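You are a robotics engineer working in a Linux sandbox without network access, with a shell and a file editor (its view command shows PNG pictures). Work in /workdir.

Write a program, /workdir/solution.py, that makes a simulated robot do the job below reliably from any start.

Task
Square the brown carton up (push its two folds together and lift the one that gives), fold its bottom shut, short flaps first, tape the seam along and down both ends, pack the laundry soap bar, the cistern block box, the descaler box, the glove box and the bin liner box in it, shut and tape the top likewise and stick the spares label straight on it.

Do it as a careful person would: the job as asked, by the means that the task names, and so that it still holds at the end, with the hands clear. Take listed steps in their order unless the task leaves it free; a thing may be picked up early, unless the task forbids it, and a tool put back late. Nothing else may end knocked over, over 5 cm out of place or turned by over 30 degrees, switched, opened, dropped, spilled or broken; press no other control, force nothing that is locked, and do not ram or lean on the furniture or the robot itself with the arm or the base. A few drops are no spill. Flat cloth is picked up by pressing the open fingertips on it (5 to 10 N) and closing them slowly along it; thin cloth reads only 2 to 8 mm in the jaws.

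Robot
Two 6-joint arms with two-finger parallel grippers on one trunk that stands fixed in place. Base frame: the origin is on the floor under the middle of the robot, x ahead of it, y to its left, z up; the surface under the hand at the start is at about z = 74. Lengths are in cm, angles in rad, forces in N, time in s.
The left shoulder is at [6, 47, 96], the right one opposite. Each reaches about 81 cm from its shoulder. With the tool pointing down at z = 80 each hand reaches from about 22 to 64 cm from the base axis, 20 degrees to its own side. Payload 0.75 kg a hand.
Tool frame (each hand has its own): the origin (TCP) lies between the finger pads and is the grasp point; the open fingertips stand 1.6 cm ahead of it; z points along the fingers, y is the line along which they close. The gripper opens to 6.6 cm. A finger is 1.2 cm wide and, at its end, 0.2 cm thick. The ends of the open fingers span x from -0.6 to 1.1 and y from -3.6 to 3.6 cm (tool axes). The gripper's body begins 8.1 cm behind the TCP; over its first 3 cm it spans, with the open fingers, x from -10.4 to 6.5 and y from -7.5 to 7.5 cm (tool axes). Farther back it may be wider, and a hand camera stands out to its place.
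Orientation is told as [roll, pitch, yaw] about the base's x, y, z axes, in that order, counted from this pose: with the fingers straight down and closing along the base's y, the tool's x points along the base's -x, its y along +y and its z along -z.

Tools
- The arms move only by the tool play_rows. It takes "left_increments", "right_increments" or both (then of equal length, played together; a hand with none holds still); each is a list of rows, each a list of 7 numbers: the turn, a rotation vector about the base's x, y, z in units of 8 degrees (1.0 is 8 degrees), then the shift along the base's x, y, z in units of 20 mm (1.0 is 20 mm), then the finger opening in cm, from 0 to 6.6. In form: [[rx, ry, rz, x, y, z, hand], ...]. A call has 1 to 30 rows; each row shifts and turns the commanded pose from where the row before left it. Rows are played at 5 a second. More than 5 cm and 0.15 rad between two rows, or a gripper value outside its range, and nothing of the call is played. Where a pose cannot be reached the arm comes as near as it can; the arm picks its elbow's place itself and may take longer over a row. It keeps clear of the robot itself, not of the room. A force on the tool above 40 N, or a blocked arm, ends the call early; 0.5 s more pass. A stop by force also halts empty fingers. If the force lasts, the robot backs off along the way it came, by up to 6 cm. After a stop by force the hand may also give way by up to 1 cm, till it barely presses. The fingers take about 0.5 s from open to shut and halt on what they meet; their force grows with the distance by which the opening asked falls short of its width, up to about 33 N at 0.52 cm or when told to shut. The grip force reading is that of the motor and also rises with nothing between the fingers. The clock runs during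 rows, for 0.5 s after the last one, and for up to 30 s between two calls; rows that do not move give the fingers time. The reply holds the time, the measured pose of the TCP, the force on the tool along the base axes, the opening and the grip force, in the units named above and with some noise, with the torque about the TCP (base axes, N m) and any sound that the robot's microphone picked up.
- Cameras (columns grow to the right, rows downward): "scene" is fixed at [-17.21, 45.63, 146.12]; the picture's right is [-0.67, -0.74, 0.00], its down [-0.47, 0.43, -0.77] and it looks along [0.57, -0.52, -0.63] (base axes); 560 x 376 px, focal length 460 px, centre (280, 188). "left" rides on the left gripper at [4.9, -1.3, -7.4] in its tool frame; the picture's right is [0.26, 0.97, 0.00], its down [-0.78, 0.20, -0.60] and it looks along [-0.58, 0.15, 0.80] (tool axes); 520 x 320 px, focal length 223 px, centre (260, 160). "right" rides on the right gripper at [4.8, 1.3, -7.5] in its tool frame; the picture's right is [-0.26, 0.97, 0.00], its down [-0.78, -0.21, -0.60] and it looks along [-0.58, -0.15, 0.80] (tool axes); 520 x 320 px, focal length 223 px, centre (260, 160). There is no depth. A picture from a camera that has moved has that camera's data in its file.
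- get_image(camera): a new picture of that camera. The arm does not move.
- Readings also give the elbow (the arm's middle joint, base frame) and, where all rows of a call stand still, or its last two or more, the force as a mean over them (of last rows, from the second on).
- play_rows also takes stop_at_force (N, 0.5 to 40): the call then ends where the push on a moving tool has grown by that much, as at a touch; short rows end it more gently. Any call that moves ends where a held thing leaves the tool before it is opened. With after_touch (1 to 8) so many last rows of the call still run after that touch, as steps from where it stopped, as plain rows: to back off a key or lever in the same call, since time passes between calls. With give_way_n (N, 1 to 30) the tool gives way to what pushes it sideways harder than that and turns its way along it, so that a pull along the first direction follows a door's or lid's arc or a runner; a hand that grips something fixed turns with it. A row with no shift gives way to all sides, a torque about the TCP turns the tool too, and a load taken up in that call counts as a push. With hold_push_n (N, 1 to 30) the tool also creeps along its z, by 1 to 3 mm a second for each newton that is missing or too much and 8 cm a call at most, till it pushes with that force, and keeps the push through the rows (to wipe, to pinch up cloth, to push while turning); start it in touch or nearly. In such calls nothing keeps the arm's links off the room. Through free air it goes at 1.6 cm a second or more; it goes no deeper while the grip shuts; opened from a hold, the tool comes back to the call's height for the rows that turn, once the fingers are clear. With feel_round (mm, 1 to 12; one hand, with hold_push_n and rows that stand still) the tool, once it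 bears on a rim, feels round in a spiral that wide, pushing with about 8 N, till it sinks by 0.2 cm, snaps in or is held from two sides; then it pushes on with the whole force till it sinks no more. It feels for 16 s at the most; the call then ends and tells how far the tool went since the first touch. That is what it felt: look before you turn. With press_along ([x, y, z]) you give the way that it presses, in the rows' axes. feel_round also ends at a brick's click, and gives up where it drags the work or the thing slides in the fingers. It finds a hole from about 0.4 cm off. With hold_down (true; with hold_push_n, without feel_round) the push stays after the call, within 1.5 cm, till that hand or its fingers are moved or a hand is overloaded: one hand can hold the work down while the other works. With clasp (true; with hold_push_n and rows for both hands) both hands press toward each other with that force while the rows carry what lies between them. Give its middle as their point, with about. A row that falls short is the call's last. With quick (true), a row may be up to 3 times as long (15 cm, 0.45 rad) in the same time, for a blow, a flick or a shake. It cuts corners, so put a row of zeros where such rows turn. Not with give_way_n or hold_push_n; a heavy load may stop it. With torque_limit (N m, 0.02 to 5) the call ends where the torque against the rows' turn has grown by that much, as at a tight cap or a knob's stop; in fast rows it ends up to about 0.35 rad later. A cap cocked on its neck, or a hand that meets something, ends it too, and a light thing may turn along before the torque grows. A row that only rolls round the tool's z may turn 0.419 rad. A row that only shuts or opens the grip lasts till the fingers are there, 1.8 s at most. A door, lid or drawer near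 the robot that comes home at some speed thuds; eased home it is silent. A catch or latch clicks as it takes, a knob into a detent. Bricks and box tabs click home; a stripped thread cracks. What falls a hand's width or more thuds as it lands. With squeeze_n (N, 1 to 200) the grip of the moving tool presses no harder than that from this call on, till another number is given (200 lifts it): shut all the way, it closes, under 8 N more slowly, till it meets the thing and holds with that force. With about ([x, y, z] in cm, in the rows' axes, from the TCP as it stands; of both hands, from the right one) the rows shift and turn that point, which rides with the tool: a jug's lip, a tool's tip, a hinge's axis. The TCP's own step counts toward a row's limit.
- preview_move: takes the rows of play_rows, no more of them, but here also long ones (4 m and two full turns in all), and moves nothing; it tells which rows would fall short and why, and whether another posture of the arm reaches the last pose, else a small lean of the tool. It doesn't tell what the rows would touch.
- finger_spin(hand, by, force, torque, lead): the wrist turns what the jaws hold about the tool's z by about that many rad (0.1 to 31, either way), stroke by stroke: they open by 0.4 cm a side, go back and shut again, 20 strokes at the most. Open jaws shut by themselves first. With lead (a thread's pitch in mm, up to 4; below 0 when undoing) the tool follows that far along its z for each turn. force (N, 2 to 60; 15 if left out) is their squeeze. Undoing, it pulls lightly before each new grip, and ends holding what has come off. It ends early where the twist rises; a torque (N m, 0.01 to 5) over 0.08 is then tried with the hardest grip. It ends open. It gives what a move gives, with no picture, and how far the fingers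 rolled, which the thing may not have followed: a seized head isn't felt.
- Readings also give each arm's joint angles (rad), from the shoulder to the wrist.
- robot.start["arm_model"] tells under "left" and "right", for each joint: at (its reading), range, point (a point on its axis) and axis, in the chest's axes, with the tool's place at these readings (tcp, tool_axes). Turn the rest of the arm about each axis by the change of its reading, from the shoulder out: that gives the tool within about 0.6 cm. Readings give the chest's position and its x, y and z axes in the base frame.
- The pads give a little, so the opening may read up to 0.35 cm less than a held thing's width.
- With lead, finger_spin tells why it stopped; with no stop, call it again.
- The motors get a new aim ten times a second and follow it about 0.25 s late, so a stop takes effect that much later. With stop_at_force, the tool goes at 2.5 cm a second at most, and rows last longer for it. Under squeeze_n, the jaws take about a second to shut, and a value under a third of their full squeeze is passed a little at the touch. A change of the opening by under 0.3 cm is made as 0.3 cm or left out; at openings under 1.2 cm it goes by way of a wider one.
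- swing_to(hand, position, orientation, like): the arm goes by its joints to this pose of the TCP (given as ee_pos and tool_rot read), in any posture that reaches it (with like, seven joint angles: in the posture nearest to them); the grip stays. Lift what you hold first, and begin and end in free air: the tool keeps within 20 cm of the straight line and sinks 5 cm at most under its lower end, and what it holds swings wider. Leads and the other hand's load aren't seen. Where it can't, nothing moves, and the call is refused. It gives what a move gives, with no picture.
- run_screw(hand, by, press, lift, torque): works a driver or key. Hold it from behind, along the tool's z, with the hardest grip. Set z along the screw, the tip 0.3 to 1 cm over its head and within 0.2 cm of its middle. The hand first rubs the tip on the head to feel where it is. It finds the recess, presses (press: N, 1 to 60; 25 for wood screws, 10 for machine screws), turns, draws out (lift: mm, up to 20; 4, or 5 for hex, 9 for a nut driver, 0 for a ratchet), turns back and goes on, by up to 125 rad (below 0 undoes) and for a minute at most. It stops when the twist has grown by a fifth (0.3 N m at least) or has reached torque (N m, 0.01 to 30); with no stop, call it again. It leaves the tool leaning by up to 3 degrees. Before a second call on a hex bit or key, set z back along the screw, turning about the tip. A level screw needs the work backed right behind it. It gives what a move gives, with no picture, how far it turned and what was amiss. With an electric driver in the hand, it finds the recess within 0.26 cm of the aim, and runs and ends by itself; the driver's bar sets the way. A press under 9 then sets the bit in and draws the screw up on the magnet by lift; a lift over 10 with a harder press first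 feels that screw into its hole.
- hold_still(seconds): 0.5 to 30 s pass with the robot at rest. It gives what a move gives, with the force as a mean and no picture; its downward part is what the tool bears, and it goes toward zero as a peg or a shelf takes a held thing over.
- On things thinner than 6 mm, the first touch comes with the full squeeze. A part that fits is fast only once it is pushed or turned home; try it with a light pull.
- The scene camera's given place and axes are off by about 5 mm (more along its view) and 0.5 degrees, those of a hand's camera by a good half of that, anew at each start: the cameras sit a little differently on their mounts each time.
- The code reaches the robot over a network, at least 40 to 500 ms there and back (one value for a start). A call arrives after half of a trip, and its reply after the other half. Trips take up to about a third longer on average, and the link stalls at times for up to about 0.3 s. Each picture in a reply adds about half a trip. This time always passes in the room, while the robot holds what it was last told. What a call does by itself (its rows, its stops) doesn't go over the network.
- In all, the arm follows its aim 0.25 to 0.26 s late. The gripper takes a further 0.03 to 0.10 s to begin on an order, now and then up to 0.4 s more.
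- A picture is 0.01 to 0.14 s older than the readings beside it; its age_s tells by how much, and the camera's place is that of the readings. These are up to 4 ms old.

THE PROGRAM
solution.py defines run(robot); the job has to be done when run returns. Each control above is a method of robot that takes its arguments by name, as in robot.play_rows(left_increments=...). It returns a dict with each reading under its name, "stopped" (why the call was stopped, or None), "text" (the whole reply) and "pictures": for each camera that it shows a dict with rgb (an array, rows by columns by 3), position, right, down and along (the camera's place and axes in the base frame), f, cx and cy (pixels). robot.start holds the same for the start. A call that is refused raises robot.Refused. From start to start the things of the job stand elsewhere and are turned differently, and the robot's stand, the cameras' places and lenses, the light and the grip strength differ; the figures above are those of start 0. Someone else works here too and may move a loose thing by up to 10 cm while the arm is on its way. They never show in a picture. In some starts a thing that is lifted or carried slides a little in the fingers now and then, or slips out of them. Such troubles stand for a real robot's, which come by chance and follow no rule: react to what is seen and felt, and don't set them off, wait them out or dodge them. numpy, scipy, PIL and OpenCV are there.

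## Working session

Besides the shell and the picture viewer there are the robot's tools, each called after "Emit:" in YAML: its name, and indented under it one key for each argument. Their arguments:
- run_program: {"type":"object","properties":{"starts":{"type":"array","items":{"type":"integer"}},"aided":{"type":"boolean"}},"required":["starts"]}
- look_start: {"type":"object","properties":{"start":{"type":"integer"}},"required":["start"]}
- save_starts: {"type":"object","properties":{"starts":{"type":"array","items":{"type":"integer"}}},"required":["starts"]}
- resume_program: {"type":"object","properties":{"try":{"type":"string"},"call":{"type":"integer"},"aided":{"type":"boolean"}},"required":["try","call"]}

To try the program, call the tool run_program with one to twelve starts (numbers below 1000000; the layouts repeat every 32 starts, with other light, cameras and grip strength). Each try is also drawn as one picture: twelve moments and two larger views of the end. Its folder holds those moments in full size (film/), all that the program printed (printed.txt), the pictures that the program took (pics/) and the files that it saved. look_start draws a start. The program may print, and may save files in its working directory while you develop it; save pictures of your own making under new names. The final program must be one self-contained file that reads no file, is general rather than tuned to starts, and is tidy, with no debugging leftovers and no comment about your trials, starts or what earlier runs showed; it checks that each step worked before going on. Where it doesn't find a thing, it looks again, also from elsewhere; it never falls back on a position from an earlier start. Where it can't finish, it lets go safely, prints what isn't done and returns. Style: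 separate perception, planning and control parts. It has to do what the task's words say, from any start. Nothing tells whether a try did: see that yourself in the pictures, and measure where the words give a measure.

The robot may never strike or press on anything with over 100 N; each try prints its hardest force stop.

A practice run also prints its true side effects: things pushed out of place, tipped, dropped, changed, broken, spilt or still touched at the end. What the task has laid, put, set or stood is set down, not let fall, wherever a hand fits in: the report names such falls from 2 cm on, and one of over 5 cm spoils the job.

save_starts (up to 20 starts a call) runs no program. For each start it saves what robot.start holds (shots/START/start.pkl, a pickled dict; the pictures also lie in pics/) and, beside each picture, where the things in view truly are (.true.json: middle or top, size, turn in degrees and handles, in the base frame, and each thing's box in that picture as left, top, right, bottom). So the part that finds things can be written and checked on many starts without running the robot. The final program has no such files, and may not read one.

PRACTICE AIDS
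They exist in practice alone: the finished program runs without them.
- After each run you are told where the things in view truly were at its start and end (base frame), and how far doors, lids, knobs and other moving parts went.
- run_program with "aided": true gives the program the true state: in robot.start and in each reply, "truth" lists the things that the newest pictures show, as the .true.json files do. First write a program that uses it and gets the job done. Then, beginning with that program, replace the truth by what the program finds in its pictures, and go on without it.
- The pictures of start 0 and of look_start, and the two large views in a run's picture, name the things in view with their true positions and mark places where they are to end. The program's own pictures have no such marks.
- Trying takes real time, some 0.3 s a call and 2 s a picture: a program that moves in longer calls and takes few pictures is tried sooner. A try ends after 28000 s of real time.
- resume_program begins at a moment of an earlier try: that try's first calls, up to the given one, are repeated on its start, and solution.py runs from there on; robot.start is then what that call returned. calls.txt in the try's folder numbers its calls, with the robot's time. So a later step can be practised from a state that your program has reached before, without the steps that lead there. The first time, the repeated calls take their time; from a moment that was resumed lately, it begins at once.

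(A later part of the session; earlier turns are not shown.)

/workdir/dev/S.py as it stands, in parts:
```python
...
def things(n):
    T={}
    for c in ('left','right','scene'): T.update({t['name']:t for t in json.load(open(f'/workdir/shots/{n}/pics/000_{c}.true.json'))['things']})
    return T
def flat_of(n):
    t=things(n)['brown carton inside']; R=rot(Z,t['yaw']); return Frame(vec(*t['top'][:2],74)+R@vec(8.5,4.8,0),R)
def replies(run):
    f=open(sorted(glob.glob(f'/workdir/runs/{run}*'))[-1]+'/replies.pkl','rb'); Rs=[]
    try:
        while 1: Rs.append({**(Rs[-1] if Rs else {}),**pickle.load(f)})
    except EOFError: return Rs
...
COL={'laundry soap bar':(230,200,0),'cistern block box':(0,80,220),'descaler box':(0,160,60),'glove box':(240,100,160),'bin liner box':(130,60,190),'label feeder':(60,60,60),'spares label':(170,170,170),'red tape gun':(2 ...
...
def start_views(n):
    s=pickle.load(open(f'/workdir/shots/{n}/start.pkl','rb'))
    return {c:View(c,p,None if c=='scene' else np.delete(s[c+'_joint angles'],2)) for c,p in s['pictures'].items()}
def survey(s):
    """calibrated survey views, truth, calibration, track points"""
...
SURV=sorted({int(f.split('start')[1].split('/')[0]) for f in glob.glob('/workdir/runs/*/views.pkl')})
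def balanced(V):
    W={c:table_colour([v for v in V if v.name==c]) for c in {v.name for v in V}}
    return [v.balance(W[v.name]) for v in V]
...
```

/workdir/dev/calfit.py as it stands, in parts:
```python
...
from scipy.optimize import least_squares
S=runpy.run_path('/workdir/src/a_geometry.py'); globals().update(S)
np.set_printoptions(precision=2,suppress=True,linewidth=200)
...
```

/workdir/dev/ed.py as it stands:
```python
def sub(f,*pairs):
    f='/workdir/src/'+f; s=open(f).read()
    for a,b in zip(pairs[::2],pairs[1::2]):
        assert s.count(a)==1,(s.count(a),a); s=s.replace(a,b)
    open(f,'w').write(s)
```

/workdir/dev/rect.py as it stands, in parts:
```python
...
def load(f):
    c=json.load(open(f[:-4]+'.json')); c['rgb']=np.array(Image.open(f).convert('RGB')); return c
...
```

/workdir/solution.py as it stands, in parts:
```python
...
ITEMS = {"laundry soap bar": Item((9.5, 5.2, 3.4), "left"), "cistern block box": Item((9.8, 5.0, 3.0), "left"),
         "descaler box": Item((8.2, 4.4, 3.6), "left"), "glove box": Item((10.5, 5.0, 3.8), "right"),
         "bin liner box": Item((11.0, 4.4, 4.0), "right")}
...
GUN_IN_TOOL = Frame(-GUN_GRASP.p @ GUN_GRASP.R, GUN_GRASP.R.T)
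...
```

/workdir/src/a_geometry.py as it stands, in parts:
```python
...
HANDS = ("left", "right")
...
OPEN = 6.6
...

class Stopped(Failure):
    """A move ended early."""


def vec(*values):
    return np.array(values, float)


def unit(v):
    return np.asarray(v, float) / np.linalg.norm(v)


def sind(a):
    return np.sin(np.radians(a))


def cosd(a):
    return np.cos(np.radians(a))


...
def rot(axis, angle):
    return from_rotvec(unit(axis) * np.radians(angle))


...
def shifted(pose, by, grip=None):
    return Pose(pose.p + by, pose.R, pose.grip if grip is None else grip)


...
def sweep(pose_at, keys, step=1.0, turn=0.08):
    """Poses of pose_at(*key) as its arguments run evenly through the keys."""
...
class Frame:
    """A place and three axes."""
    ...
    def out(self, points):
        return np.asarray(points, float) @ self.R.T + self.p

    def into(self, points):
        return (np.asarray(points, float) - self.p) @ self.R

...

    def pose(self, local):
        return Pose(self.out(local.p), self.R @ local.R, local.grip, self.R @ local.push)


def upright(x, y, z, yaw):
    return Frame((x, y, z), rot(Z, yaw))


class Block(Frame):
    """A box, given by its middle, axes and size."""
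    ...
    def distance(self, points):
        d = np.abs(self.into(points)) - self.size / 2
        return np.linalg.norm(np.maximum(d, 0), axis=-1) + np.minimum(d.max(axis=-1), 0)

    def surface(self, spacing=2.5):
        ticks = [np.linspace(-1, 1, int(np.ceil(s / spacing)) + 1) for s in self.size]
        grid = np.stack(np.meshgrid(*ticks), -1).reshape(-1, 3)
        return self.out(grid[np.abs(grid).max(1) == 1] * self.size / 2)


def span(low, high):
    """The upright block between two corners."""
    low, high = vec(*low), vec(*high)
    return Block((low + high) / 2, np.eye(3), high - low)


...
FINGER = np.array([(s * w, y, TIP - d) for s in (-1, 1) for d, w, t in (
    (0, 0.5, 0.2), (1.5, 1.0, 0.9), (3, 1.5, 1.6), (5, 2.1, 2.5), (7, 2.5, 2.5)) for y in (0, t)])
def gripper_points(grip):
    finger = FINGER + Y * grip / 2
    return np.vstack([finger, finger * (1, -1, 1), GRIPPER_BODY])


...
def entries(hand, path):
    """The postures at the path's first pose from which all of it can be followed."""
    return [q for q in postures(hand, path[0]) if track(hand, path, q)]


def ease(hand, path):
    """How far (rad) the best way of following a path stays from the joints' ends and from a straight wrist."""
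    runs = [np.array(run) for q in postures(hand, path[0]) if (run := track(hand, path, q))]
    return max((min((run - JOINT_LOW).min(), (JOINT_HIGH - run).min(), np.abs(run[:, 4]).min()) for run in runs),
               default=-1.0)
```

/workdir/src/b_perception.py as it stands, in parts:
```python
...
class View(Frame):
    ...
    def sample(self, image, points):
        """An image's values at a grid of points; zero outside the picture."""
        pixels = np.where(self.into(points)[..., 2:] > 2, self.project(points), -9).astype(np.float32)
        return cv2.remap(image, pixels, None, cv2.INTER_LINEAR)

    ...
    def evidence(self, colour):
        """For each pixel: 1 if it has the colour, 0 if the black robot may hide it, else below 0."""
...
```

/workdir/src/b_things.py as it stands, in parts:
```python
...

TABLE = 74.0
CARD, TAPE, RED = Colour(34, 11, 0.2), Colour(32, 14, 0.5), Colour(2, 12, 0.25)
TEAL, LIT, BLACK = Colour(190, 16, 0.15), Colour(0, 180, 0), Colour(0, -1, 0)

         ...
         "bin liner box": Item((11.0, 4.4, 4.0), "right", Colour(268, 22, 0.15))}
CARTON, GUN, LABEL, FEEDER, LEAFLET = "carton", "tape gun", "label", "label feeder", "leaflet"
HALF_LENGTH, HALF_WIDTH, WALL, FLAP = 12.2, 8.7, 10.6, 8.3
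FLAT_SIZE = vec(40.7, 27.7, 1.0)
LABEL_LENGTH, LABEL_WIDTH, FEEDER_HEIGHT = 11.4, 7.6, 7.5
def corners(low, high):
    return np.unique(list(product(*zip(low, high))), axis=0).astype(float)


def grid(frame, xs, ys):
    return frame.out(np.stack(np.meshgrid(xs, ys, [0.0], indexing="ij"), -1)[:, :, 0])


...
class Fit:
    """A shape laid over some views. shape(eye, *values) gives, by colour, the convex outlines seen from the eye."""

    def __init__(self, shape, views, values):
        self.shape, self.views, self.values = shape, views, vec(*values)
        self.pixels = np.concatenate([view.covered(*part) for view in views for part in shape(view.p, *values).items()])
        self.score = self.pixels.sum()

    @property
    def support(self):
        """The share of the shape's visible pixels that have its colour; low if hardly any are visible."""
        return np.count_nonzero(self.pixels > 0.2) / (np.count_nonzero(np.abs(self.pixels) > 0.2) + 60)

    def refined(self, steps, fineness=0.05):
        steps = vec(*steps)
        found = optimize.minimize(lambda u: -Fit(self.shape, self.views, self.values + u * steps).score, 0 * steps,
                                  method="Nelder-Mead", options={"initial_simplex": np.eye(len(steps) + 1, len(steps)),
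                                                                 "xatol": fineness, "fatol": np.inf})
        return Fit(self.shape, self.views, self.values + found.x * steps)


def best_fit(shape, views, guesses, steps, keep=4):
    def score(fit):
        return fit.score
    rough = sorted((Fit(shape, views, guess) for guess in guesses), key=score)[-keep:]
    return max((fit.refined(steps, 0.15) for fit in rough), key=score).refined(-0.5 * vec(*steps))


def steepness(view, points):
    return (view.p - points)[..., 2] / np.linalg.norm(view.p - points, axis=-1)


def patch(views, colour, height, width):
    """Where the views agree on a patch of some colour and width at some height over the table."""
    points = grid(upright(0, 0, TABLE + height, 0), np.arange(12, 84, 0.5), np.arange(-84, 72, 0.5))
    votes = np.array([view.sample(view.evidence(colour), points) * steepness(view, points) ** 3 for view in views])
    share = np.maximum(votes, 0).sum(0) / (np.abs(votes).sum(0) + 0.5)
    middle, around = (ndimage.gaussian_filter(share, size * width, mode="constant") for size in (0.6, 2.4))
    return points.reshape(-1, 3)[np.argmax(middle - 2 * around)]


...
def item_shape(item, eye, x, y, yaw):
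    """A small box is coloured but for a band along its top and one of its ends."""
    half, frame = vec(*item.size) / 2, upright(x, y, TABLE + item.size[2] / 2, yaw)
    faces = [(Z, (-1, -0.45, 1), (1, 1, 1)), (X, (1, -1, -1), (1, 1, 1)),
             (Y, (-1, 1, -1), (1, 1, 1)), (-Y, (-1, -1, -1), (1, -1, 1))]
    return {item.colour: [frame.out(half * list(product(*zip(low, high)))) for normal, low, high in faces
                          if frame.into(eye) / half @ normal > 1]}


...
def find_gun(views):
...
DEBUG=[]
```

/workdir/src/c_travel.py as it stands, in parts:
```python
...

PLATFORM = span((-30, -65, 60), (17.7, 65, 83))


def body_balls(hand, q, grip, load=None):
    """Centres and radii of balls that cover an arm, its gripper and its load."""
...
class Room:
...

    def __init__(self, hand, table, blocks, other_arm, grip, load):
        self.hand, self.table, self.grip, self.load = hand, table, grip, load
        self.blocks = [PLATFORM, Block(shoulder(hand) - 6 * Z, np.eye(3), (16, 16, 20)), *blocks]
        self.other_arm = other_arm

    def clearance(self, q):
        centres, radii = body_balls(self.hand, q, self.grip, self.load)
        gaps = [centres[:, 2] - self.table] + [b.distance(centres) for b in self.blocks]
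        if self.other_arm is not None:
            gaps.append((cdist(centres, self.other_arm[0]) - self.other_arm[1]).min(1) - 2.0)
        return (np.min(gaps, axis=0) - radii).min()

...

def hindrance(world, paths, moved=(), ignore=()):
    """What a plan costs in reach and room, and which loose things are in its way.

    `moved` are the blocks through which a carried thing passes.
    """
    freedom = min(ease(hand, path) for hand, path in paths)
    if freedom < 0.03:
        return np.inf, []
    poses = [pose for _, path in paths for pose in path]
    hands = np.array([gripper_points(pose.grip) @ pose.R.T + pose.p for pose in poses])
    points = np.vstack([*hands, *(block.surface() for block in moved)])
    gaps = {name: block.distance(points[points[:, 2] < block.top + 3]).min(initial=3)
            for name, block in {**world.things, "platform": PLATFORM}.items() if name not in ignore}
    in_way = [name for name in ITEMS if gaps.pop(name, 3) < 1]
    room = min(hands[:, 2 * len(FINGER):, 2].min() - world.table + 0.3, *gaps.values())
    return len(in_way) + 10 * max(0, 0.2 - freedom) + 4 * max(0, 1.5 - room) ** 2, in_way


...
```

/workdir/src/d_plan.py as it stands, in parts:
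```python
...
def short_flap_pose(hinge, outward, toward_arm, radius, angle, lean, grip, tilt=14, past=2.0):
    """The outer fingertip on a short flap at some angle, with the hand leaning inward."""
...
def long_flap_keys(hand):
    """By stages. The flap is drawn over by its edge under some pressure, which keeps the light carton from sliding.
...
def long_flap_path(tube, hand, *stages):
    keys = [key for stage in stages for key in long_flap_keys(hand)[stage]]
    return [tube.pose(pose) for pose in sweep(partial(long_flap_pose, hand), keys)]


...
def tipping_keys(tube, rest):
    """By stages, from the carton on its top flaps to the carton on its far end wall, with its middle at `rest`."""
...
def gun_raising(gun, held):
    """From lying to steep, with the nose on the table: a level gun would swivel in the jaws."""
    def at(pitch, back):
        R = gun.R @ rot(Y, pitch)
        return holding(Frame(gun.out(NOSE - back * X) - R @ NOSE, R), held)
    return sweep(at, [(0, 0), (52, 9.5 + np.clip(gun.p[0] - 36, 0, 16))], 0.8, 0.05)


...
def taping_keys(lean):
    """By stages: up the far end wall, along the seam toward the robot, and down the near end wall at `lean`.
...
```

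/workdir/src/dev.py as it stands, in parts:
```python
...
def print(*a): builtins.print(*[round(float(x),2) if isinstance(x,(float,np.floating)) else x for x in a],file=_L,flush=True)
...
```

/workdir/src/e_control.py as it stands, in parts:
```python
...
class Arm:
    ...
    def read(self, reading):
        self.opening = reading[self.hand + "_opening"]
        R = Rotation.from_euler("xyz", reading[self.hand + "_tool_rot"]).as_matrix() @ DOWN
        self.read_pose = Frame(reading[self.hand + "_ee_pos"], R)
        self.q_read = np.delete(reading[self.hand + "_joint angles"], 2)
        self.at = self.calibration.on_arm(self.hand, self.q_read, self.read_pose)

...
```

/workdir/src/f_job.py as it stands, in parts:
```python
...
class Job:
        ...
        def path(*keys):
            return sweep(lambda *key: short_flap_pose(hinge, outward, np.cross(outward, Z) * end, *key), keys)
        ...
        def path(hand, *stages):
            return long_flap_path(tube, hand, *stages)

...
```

View /workdir/v/a.png

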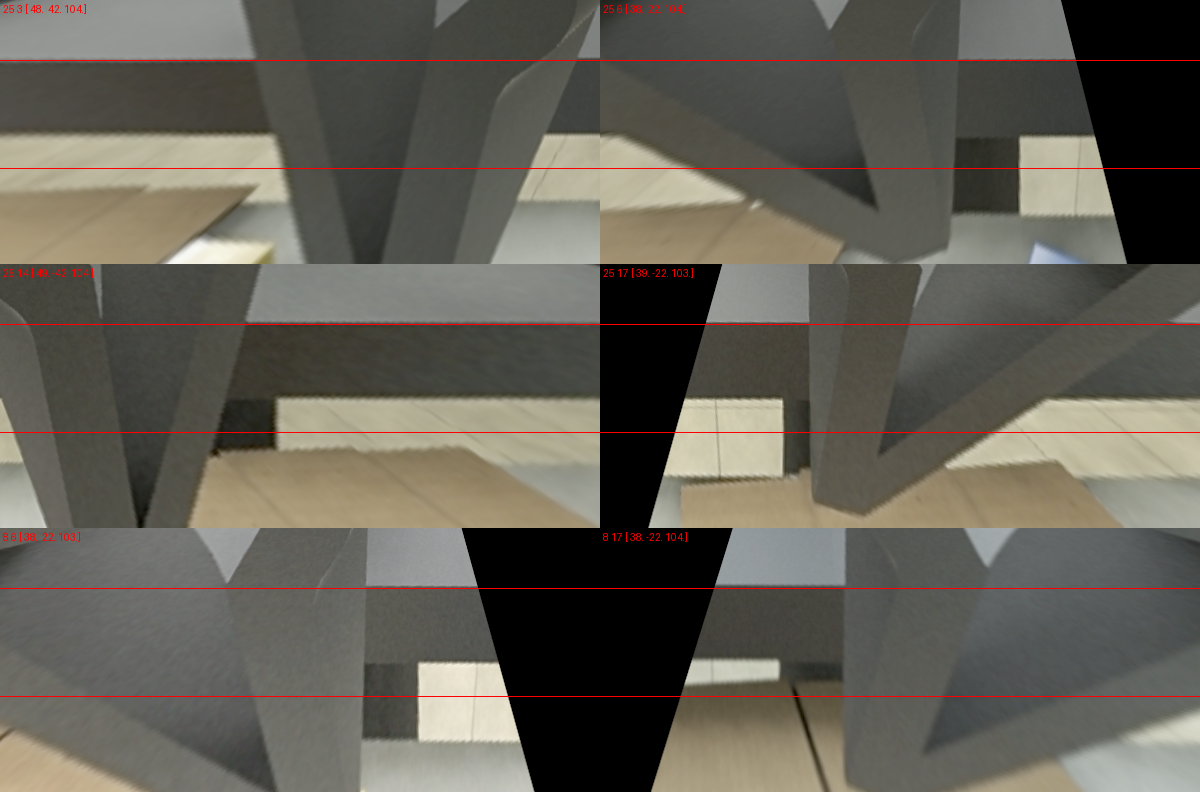

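```bash
cd /workdir && cat > dev/mklay.py <<'E'
exec(open('/workdir/dev/S.py').read())
DB={}
for n in range(32):
    T=things(n)
    for f in sorted(glob.glob('/workdir/runs/*/replies.pkl')):
        d=f.split('/')[-2]
        if int(d.split('start')[1].split('_')[0])%32!=n or int(d[:3])<40 or len(d.split('_'))>2: continue
        h=open(f,'rb')
        try:
            for k in range(60):
                for t in pickle.load(h).get('truth') or []:
                    if t['name'] in('red tape gun','carton leaflet'): T.setdefault(t['name'],t)
        except Exception: pass
    if n in SURV: T.update(survey(n)[1])
    f=flat_of(n); src='T'
    if 'red tape gun' in T: t=T['red tape gun']; R=rot(Z,t['yaw']); g=Frame(t['handles'][0]+R@vec(7.25,0,0),R)
    else:
        g=find_gun(balanced([start_views(n)['scene']])); src='v'
        if g is None or g.p[1]>-35: g=upright(f.p[0]+5,f.p[1]-42,76.9,0); src='?'
    t=T.get('carton leaflet'); L=(*t['centre'][:2],t['yaw']+90) if t else (max(f.p[0]+30,71),f.p[1],0)
    t=T['spares label']
    DB[n]=dict(flat=(*f.p,f.yaw),gun=(*g.p,g.yaw),leaf=L,label=(*t['centre'],t['yaw']+90),items={k:(T[k]['centre'],T[k]['yaw']) for k in ITEMS})
    print(n,vec(*f.p[:2],f.yaw).round(),src,vec(*g.p[:2],g.yaw).round(),vec(*L).round() if 'carton leaflet' in T else '',end='; ')
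pickle.dump(DB,open('/workdir/dev/lay.pkl','wb'))
E
python3 dev/mklay.py; ls runs | tail -12 | xargs
```

```text
0 [ 39. -10. -77.] ? [ 44. -52.   0.] ; 1 [ 39. -16. -90.] v [ 49. -59. 115.] ; 2 [ 44. -11. -90.] v [ 44. -52.   2.] ; 3 [ 46. -12. -87.] T [ 47. -54.  -9.] [72. -8.  7.]; 4 [  40.  -12. -107.] v [ 48. -58.  30.] ; 5 [ 38.   0. -94.] T [ 46. -45.  -2.] [ 78.  -6. -12.]; 6 [ 44. -11. -90.] v [ 45. -52.   2.] ; 7 [  35.  -13. -102.] v [ 37. -56.  13.] ; 8 [ 31. -17. -87.] T [ 41. -61.   4.] [ 75. -22.   2.]; 9 [ 35. -13. -70.] ? [ 40. -55.   0.] ; 10 [ 40. -21. -81.] T [ 42. -62.   2.] [ 72. -29.  -9.]; 11 [ 34. -11. -90.] v [ 33. -51.   1.] ; 12 [  38.  -16. -103.] T [ 36. -59.  12.] [ 68. -21. -11.]; 13 [ 43.  -9. -95.] T [ 56. -49. -20.] [82. -4.  8.]; 14 [ 46. -13. -84.] v [ 46. -53. -12.] ; 15 [ 45. -14. -65.] v [ 44. -60.  19.] ; 16 [ 48. -23. -99.] T [ 54. -63.   4.] [ 81. -30.  -6.]; 17 [ 39. -12. -92.] T [ 40. -53.   0.] [ 76. -19.  18.]; 18 [ 45.  -8. -95.] v [ 46. -49.   1.] ; 19 [ 44. -21. -90.] v [ 45. -61.   2.] ; 20 [  33.   -9. -101.] T [ 40. -50.  -8.] [76. -1. -2.]; 21 [ 37. -12. -97.] ? [ 42. -54.   0.] ; 22 [ 35.  -3. -95.] ? [ 40. -45.   0.] ; 23 [  40.  -17. -101.] v [ 52. -62.  32.] ; 24 [ 39. -11. -90.] v [ 42. -55.  49.] ; 25 [  41.   -8. -177.] T [ 39. -56.   2.] [ 73. -16.   0.]; 26 [ 35. -20. -92.] v [ 40. -63.  19.] ; 27 [ 41.  -8. -86.] v [ 36. -54.   4.] ; 28 [ 39. -21. -90.] v [ 45. -65.  73.] ; 29 [ 45. -16. -92.] T [ 47. -61.  21.] [ 71. -17.  -1.]; 30 [ 42. -23. -95.] v [ 38. -61.   3.] ; 31 [ 45. -22. -71.] T [ 36. -65.   9.] ; 083_start10 084_start10 085_start10 086_start10 087_start13 087_start16 087_start20 087_start25 087_start29 087_start31 087_start5 087_start8
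```

```bash
cd /workdir && cp -r src /tmp/src_old && PYTHONPATH=dev python3 - <<'E'
from ed import sub
import re
s=open('src/b_things.py').read(); s=re.sub(r'\n *DEBUG[^\n]*','',s); open('src/b_things.py','w').write(s.rstrip()+'''


def find_table(views):
    """The outline of the grey table top."""
    points, votes = survey_map(views, COLOURED, 0)
    parts = ndimage.label(ndimage.binary_opening(votes.sum(0) < -0.4 * np.abs(votes).sum(0) - 0.05, iterations=3))[0]
    top = (parts == np.bincount(parts[parts > 0]).argmax()) | (np.abs(points[..., :2] - (40, 0)) < (19, 40)).all(-1)
    return cv2.convexHull(np.float32(points[top][:, :2]))


class Carton(Frame):
    """The erected carton: the middle of its walls, with x along the long ones and z toward the flaps to be worked on.

    `flaps` are the angles by which the near, far, right and left one are folded in;
    `skirt` is how far open flaps stand out at the other end.
    """

    def __init__(self, p, R, skirt, flaps=(0, 0, 0, 0), shear=0.0):
        super().__init__(p, R)
        self.skirt, self.flaps, self.shear = skirt, vec(*flaps), shear
        self.rim, self.across = Frame(self.out(WALL / 2 * Z), R), rot(Z, shear) @ Y

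    def outlines(self):
        along, across = (HALF_LENGTH + 0.15) * X, (HALF_WIDTH + 0.15) * self.across
        parts = [corners((-1, -1, -WALL - self.skirt), (1, 1, 0.2)) @ (along, across, Z)]
        for middle, half, angle in zip((-along, along, -across, across), (across, across, along, along), self.flaps):
            flap = (FLAP + 0.2) * (Z * cosd(angle) - unit(middle) * sind(angle))
            parts.append(corners((1, -0.97, 0), (1, 0.97, 1)) @ (middle, half, flap))
        return [self.rim.out(part) for part in parts]

    @property
    def bulk(self):
        points = self.into(np.vstack(self.outlines()))
        return self.block(span(points.min(0), points.max(0)))


def find_carton(guess, views):
    def at(x, y, yaw, shear, *flaps):
        return Carton(guess.p + (x, y, 0), rot(Z, yaw) @ guess.R, guess.skirt, flaps or guess.flaps, shear)

    def shape(eye, *values):
        return {CARD: at(*values).outlines()}
    guesses = [(x, y, 0, guess.shear) for x, y in product((-8, 0, 8), repeat=2)]
    fit = Fit(shape, views, (*best_fit(shape, views, guesses, (2, 2, 5, 5), 2).values, *guess.flaps))
    for way in (1, -0.6, 0.4):
        fit = fit.refined(way * vec(0.5, 0.5, 2, 3, 8, 8, 8, 8), 0.1)
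    return at(*fit.values) if fit.support > 0.8 else None


class World:
    """What is known of the table: its outline, and a frame for each thing that stands on it."""

    BULK = {GUN: [span((-13.3, -1.1, -1.2), (0, 1.1, 1.2)), span((0, -2.7, -2.9), (11.1, 8.1, 2.9)),
                  span((11, -4.5, -2.9), (17.4, 0, 2.9))],
            FEEDER: [span((-3.4, -6, -FEEDER_HEIGHT), (8.4, 6, 0))],
            LABEL: [span((-LABEL_LENGTH / 2, -LABEL_WIDTH / 2, -0.3), (0, LABEL_WIDTH / 2, 0.1))],
            FLAT: [span(FLAT_SIZE * (-0.5, -0.5, 0), FLAT_SIZE * (0.5, 0.5, 1.3))]}

    def __init__(self):
        self.outline = None
        self.things = {"unseen things": span((15, -80, 60), (90, 80, 84)), "unseen leaflet": span((60, -55, 60), (90, 12, 102))}

    def bulk(self, name, frame=None):
        frame = frame or self.things[name]
        if name in self.BULK:
            return [frame.block(part) for part in self.BULK[name]]
        return [frame.bulk if name == CARTON else frame]

    def obstacles(self, ignore=()):
        return [PLATFORM] + [block for name in self.things if name not in ignore for block in self.bulk(name)]

    def on_table(self, points, margin):
        return all(cv2.pointPolygonTest(self.outline, (x, y), True) > margin for x, y, _ in points)
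''')
sub('b_things.py','''CARTON, GUN, LABEL, FEEDER, LEAFLET = "carton", "tape gun", "label", "label feeder", "leaflet"''','''FLAT, CARTON, GUN, LABEL, FEEDER, LEAFLET = "flat carton", "carton", "tape gun", "label", "label feeder", "leaflet"''',
'TABLE = 74.0\n','TABLE = 74.0\nPLATFORM = span((-30, -65, 76.8), (17.7, 65, 83))\n',
'TEAL, LIT, BLACK = Colour(190, 16, 0.15), Colour(0, 180, 0), Colour(0, -1, 0)','TEAL, COLOURED, LIT, BLACK = Colour(190, 16, 0.15), Colour(0, 180, 0.13), Colour(0, 180, 0), Colour(0, -1, 0)',
'''def patch(views, colour, height, width):
    """Where the views agree on a patch of some colour and width at some height over the table."""
    points = grid(upright(0, 0, TABLE + height, 0), np.arange(12, 84, 0.5), np.arange(-84, 72, 0.5))
    votes = np.array([view.sample(view.evidence(colour), points) * steepness(view, points) ** 3 for view in views])
''','''def survey_map(views, colour, height):
    """A grid at some height over the table, and each view's vote for a colour at its points."""
    points = grid(upright(0, 0, TABLE + height, 0), np.arange(12, 84, 0.5), np.arange(-84, 72, 0.5))
    return points, np.array([view.sample(view.evidence(colour), points) * steepness(view, points) ** 3 for view in views])


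def patch(views, colour, height, width):
    """Where the views agree on a patch of some colour and width at some height over the table."""
    points, votes = survey_map(views, colour, height)
''','''    return np.unique(list(product(*zip(low, high))), axis=0).astype(float)''','''    return np.array(list(product(*zip(low, high))), float)''','half * list(product(*zip(low, high)))','half * corners(low, high)')
sub('a_geometry.py','''    def pose(self, local):''','''    def block(self, local):
        return Block(self.out(local.p), self.R @ local.R, local.size)

    def pose(self, local):''','''    @property
    def top(self):
        return self.p[2] + np.abs(self.R[2]) @ self.size / 2

''','','''class Stopped(Failure):
    """A move ended early."""''','''class Setback(Failure):
    """A step did not work, but may if it is tried again."""''')
s=open('src/c_travel.py').read(); i=s.index('def hindrance(')
s=s[:i]+'''class Way:
    """Paths of the hands and the points that their load passes: how freely the arms follow them, and what is in the way."""

    def __init__(self, paths, load=(), ignore=()):
        self.freedom, self.ignore = min(ease(hand, path) for hand, path in paths), ignore
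        hands = np.array([gripper_points(pose.grip) @ pose.R.T + pose.p for _, path in paths for pose in path])
        self.headroom = hands[:, 2 * len(FINGER):, 2].min() - TABLE + 0.3
        self.points = np.vstack([*hands, *load])

    def gap(self, blocks):
        return min(block.distance(self.points).min() for block in blocks)

    def blocked_by(self, world):
        return [name for name in ITEMS if name in world.things and name not in self.ignore and self.gap(world.bulk(name)) < 1]

    def cost(self, world):
        if self.freedom < 0.03:
            return np.inf
        room = min(self.headroom, self.gap(world.obstacles([*ITEMS, *self.ignore])))
        return 0.5 * len(self.blocked_by(world)) + 10 * max(0, 0.15 - self.freedom) + 4 * max(0, 1.3 - room) ** 2


def carried(block, path):
    """The points that a block passes when it rides with the tool from a path's first pose on."""
    held = Frame(*path[0][:2]).into(block.surface())
    return [Frame(*pose[:2]).out(held) for pose in path]


def easiest(world, options, way_of):
    """The option whose way costs least, that way and its cost. Options come in the order of preference."""
    best = None
    for option in options:
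        way = way_of(option)
        cost = way.cost(world)
        if best is None or cost < best[2] - 0.05:
            best = option, way, cost
        if cost < 0.05:
            break
    return best
'''
open('src/c_travel.py','w').write(s)
sub('c_travel.py','''PLATFORM = span((-30, -65, 60), (17.7, 65, 83))


''','','''    def __init__(self, hand, table, blocks, other_arm, grip, load):
        self.hand, self.table, self.grip, self.load = hand, table, grip, load
        self.blocks = [PLATFORM, Block''','''    def __init__(self, hand, blocks, other_arm, grip, load):
        self.hand, self.grip, self.load = hand, grip, load
        self.blocks = [Block''','centres[:, 2] - self.table','centres[:, 2] - TABLE')
E
cat >> dev/S.py <<'E'
def world_of(n):
    d=pickle.load(open('/workdir/dev/lay.pkl','rb'))[n]; w=World(); g=list(d['gun']); g[3]=g[3] if abs(g[3])<25 else 8
    L=upright(*d['leaf'][:2],74,d['leaf'][2]).frame(Frame((-10,0,0),rot(Y,30))).block(span((0,-23,-1),(10,23,31)))
    w.things={FLAT:upright(*d['flat']),GUN:upright(*g),LEAFLET:L,FEEDER:upright(*d['label']),LABEL:upright(*d['label']),**{k:Block(c,rot(Z,y),ITEMS[k].size) for k,(c,y) in d['items'].items()}}
    ys=[f.p[1] for f in w.things.values()]; w.outline=cv2.convexHull(np.float32([(x,y) for x in (21,90) for y in (min(ys)-9,max(max(ys)+6,48))])); return w
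def world_map(w,extra=(),s=3):
    im=np.full((75*s,135*s,3),255,np.uint8); px=lambda P:np.round(np.c_[(58-P[:,1])*s,(85-P[:,0])*s]).astype(np.int32)
    for P,c in extra:
        for p in px(P[P[:,2]<78.5]): cv2.circle(im,p.tolist(),0,c)
    for k in w.things:
        for b in w.bulk(k):
            H=cv2.convexHull(px(b.surface(50))); cv2.fillPoly(im,[H],COL[k]) if k in COL else cv2.polylines(im,[H],True,(150,90,30) if k==FLAT else (200,0,0) if k==GUN else (0,0,0))
    return im
E
cat > /tmp/t.py <<'E'
exec(open('/workdir/dev/S.py').read())
print('gun: least turn by (x,y,yaw)')
for n in range(32):
    g=world_of(n).things[GUN]; o=[]
    for turn in range(-10,60,2):
        up=gun_raising(Frame(g.p,g.R@rot(Z,turn)),GUN_IN_TOOL); path=[shifted(up[0],8*Z,5)]+up
        if any(q[5]>0 for q in entries('right',path)): o.append(turn)
    print(n,round(g.yaw),o[:1],end='; ')
print()
for y in (-4,-6.5,-9):
  for x,z,yaw,lean in ((35,93,5,78),(35,93,0,78),(35,93,-5,78),(38.5,84.75,-3,64),(40,84.75,-3,64),(40,84.75,3,64)):
    T=upright(x,y,z,yaw); k=taping_keys(lean); o={}
    o['tape']=ease('right',[T.pose(p) for p in sweep(partial(roller_pose,GUN_IN_TOOL),sum(k.values(),[]))])
    for h in HANDS: o['long'+h[0]]=ease(h,long_flap_path(T,h,*list(long_flap_keys(h))[:5 if h=='left' else 3]))
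    for end in (-1,1):
        le=25*(end>0); ow=end*T.R[:,0]; over=[(5.5,0,le,0),(5.5,le,le,0),(5.5,62,55,0),(5.5,68,42,OPEN),(5.5,80,15,OPEN),(5.5,95,0,OPEN),(5.5,135,0,OPEN),(5.5,55,0,OPEN)]
        P=sweep(lambda *k:short_flap_pose(T.out(end*12.2*X),ow,np.cross(ow,Z)*end,*k),over); o[f'short{end}']=ease('right',[shifted(P[0],7*Z)]+P+[shifted(P[-1],8*Z)])
    o['wedge']=ease('right',[T.pose(p) for p in sweep(wedge_pose,[(11,OPEN,0),(-2.5,OPEN,0),(12,3,3)])])
    if z>90:
        K=tipping_keys(T,upright(41,y,86.4,yaw))
        for h in HANDS: o['clasp'+h[0]]=ease(h,sweep(partial(clasp_pose,h),sum(K.values(),[])))
    print(y,x,yaw,' '.join(f'{a} {b:.2f}' for a,b in o.items()))
E
python3 /tmp/t.py
```

```text
gun: least turn by (x,y,yaw)
0 0 [10]; 1 8 [-8]; 2 2 [8]; 3 -9 [14]; 4 8 [-6]; 5 -2 [20]; 6 2 [6]; 7 13 [-10]; 8 4 [-8]; 9 0 [4]; 10 2 [-8]; 11 1 [12]; 12 12 [-10]; 13 -20 [32]; 14 -12 [20]; 15 19 [-10]; 16 4 [-8]; 17 0 [8]; 18 1 [12]; 19 2 [-6]; 20 -8 [20]; 21 0 [6]; 22 0 [22]; 23 8 [-10]; 24 8 [-4]; 25 2 [2]; 26 19 [-10]; 27 4 [4]; 28 8 [-10]; 29 21 [-10]; 30 3 [-8]; 31 9 [-10]; 
-4 35 5 tape 0.29 longl 0.38 longr 0.54 short-1 0.16 short1 -1.00 wedge -1.00 claspl 0.38 claspr 0.24
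-4 35 0 tape 0.21 longl 0.49 longr 0.62 short-1 0.24 short1 -1.00 wedge 0.17 claspl 0.37 claspr 0.26
-4 35 -5 tape 0.14 longl 0.57 longr 0.61 short-1 0.33 short1 0.45 wedge 0.18 claspl 0.36 claspr 0.26
-4 38.5 -3 tape 0.39 longl 0.55 longr 0.53 short-1 0.17 short1 0.35 wedge 0.40
-4 40 -3 tape 0.33 longl 0.58 longr 0.50 short-1 0.10 short1 0.31 wedge 0.38
-4 40 3 tape -1.00 longl 0.46 longr 0.45 short-1 -1.00 short1 0.28 wedge 0.36
-6.5 35 5 tape 0.30 longl 0.35 longr 0.49 short-1 0.19 short1 0.46 wedge 0.24 claspl 0.42 claspr 0.21
-6.5 35 0 tape 0.21 longl 0.45 longr 0.57 short-1 0.26 short1 0.50 wedge 0.25 claspl 0.41 claspr 0.23
-6.5 35 -5 tape 0.14 longl 0.53 longr 0.63 short-1 0.34 short1 0.53 wedge 0.26 claspl 0.39 claspr 0.23
-6.5 38.5 -3 tape 0.44 longl 0.54 longr 0.57 short-1 0.25 short1 0.42 wedge 0.43
-6.5 40 -3 tape 0.38 longl 0.53 longr 0.53 short-1 0.20 short1 0.38 wedge 0.45
-6.5 40 3 tape 0.26 longl 0.45 longr 0.49 short-1 0.15 short1 0.36 wedge 0.44
-9 35 5 tape 0.22 longl 0.30 longr 0.44 short-1 0.20 short1 0.53 wedge 0.30 claspl 0.46 claspr 0.17
-9 35 0 tape 0.21 longl 0.41 longr 0.52 short-1 0.27 short1 0.55 wedge 0.31 claspl 0.42 claspr 0.21
-9 35 -5 tape 0.14 longl 0.49 longr 0.59 short-1 0.35 short1 0.58 wedge 0.32 claspl 0.36 claspr 0.21
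-9 38.5 -3 tape 0.37 longl 0.50 longr 0.52 short-1 0.32 short1 0.48 wedge 0.46
-9 40 -3 tape 0.37 longl 0.47 longr 0.52 short-1 0.27 short1 0.44 wedge 0.48
-9 40 3 tape 0.24 longl 0.44 longr 0.44 short-1 0.23 short1 0.40 wedge 0.50
```

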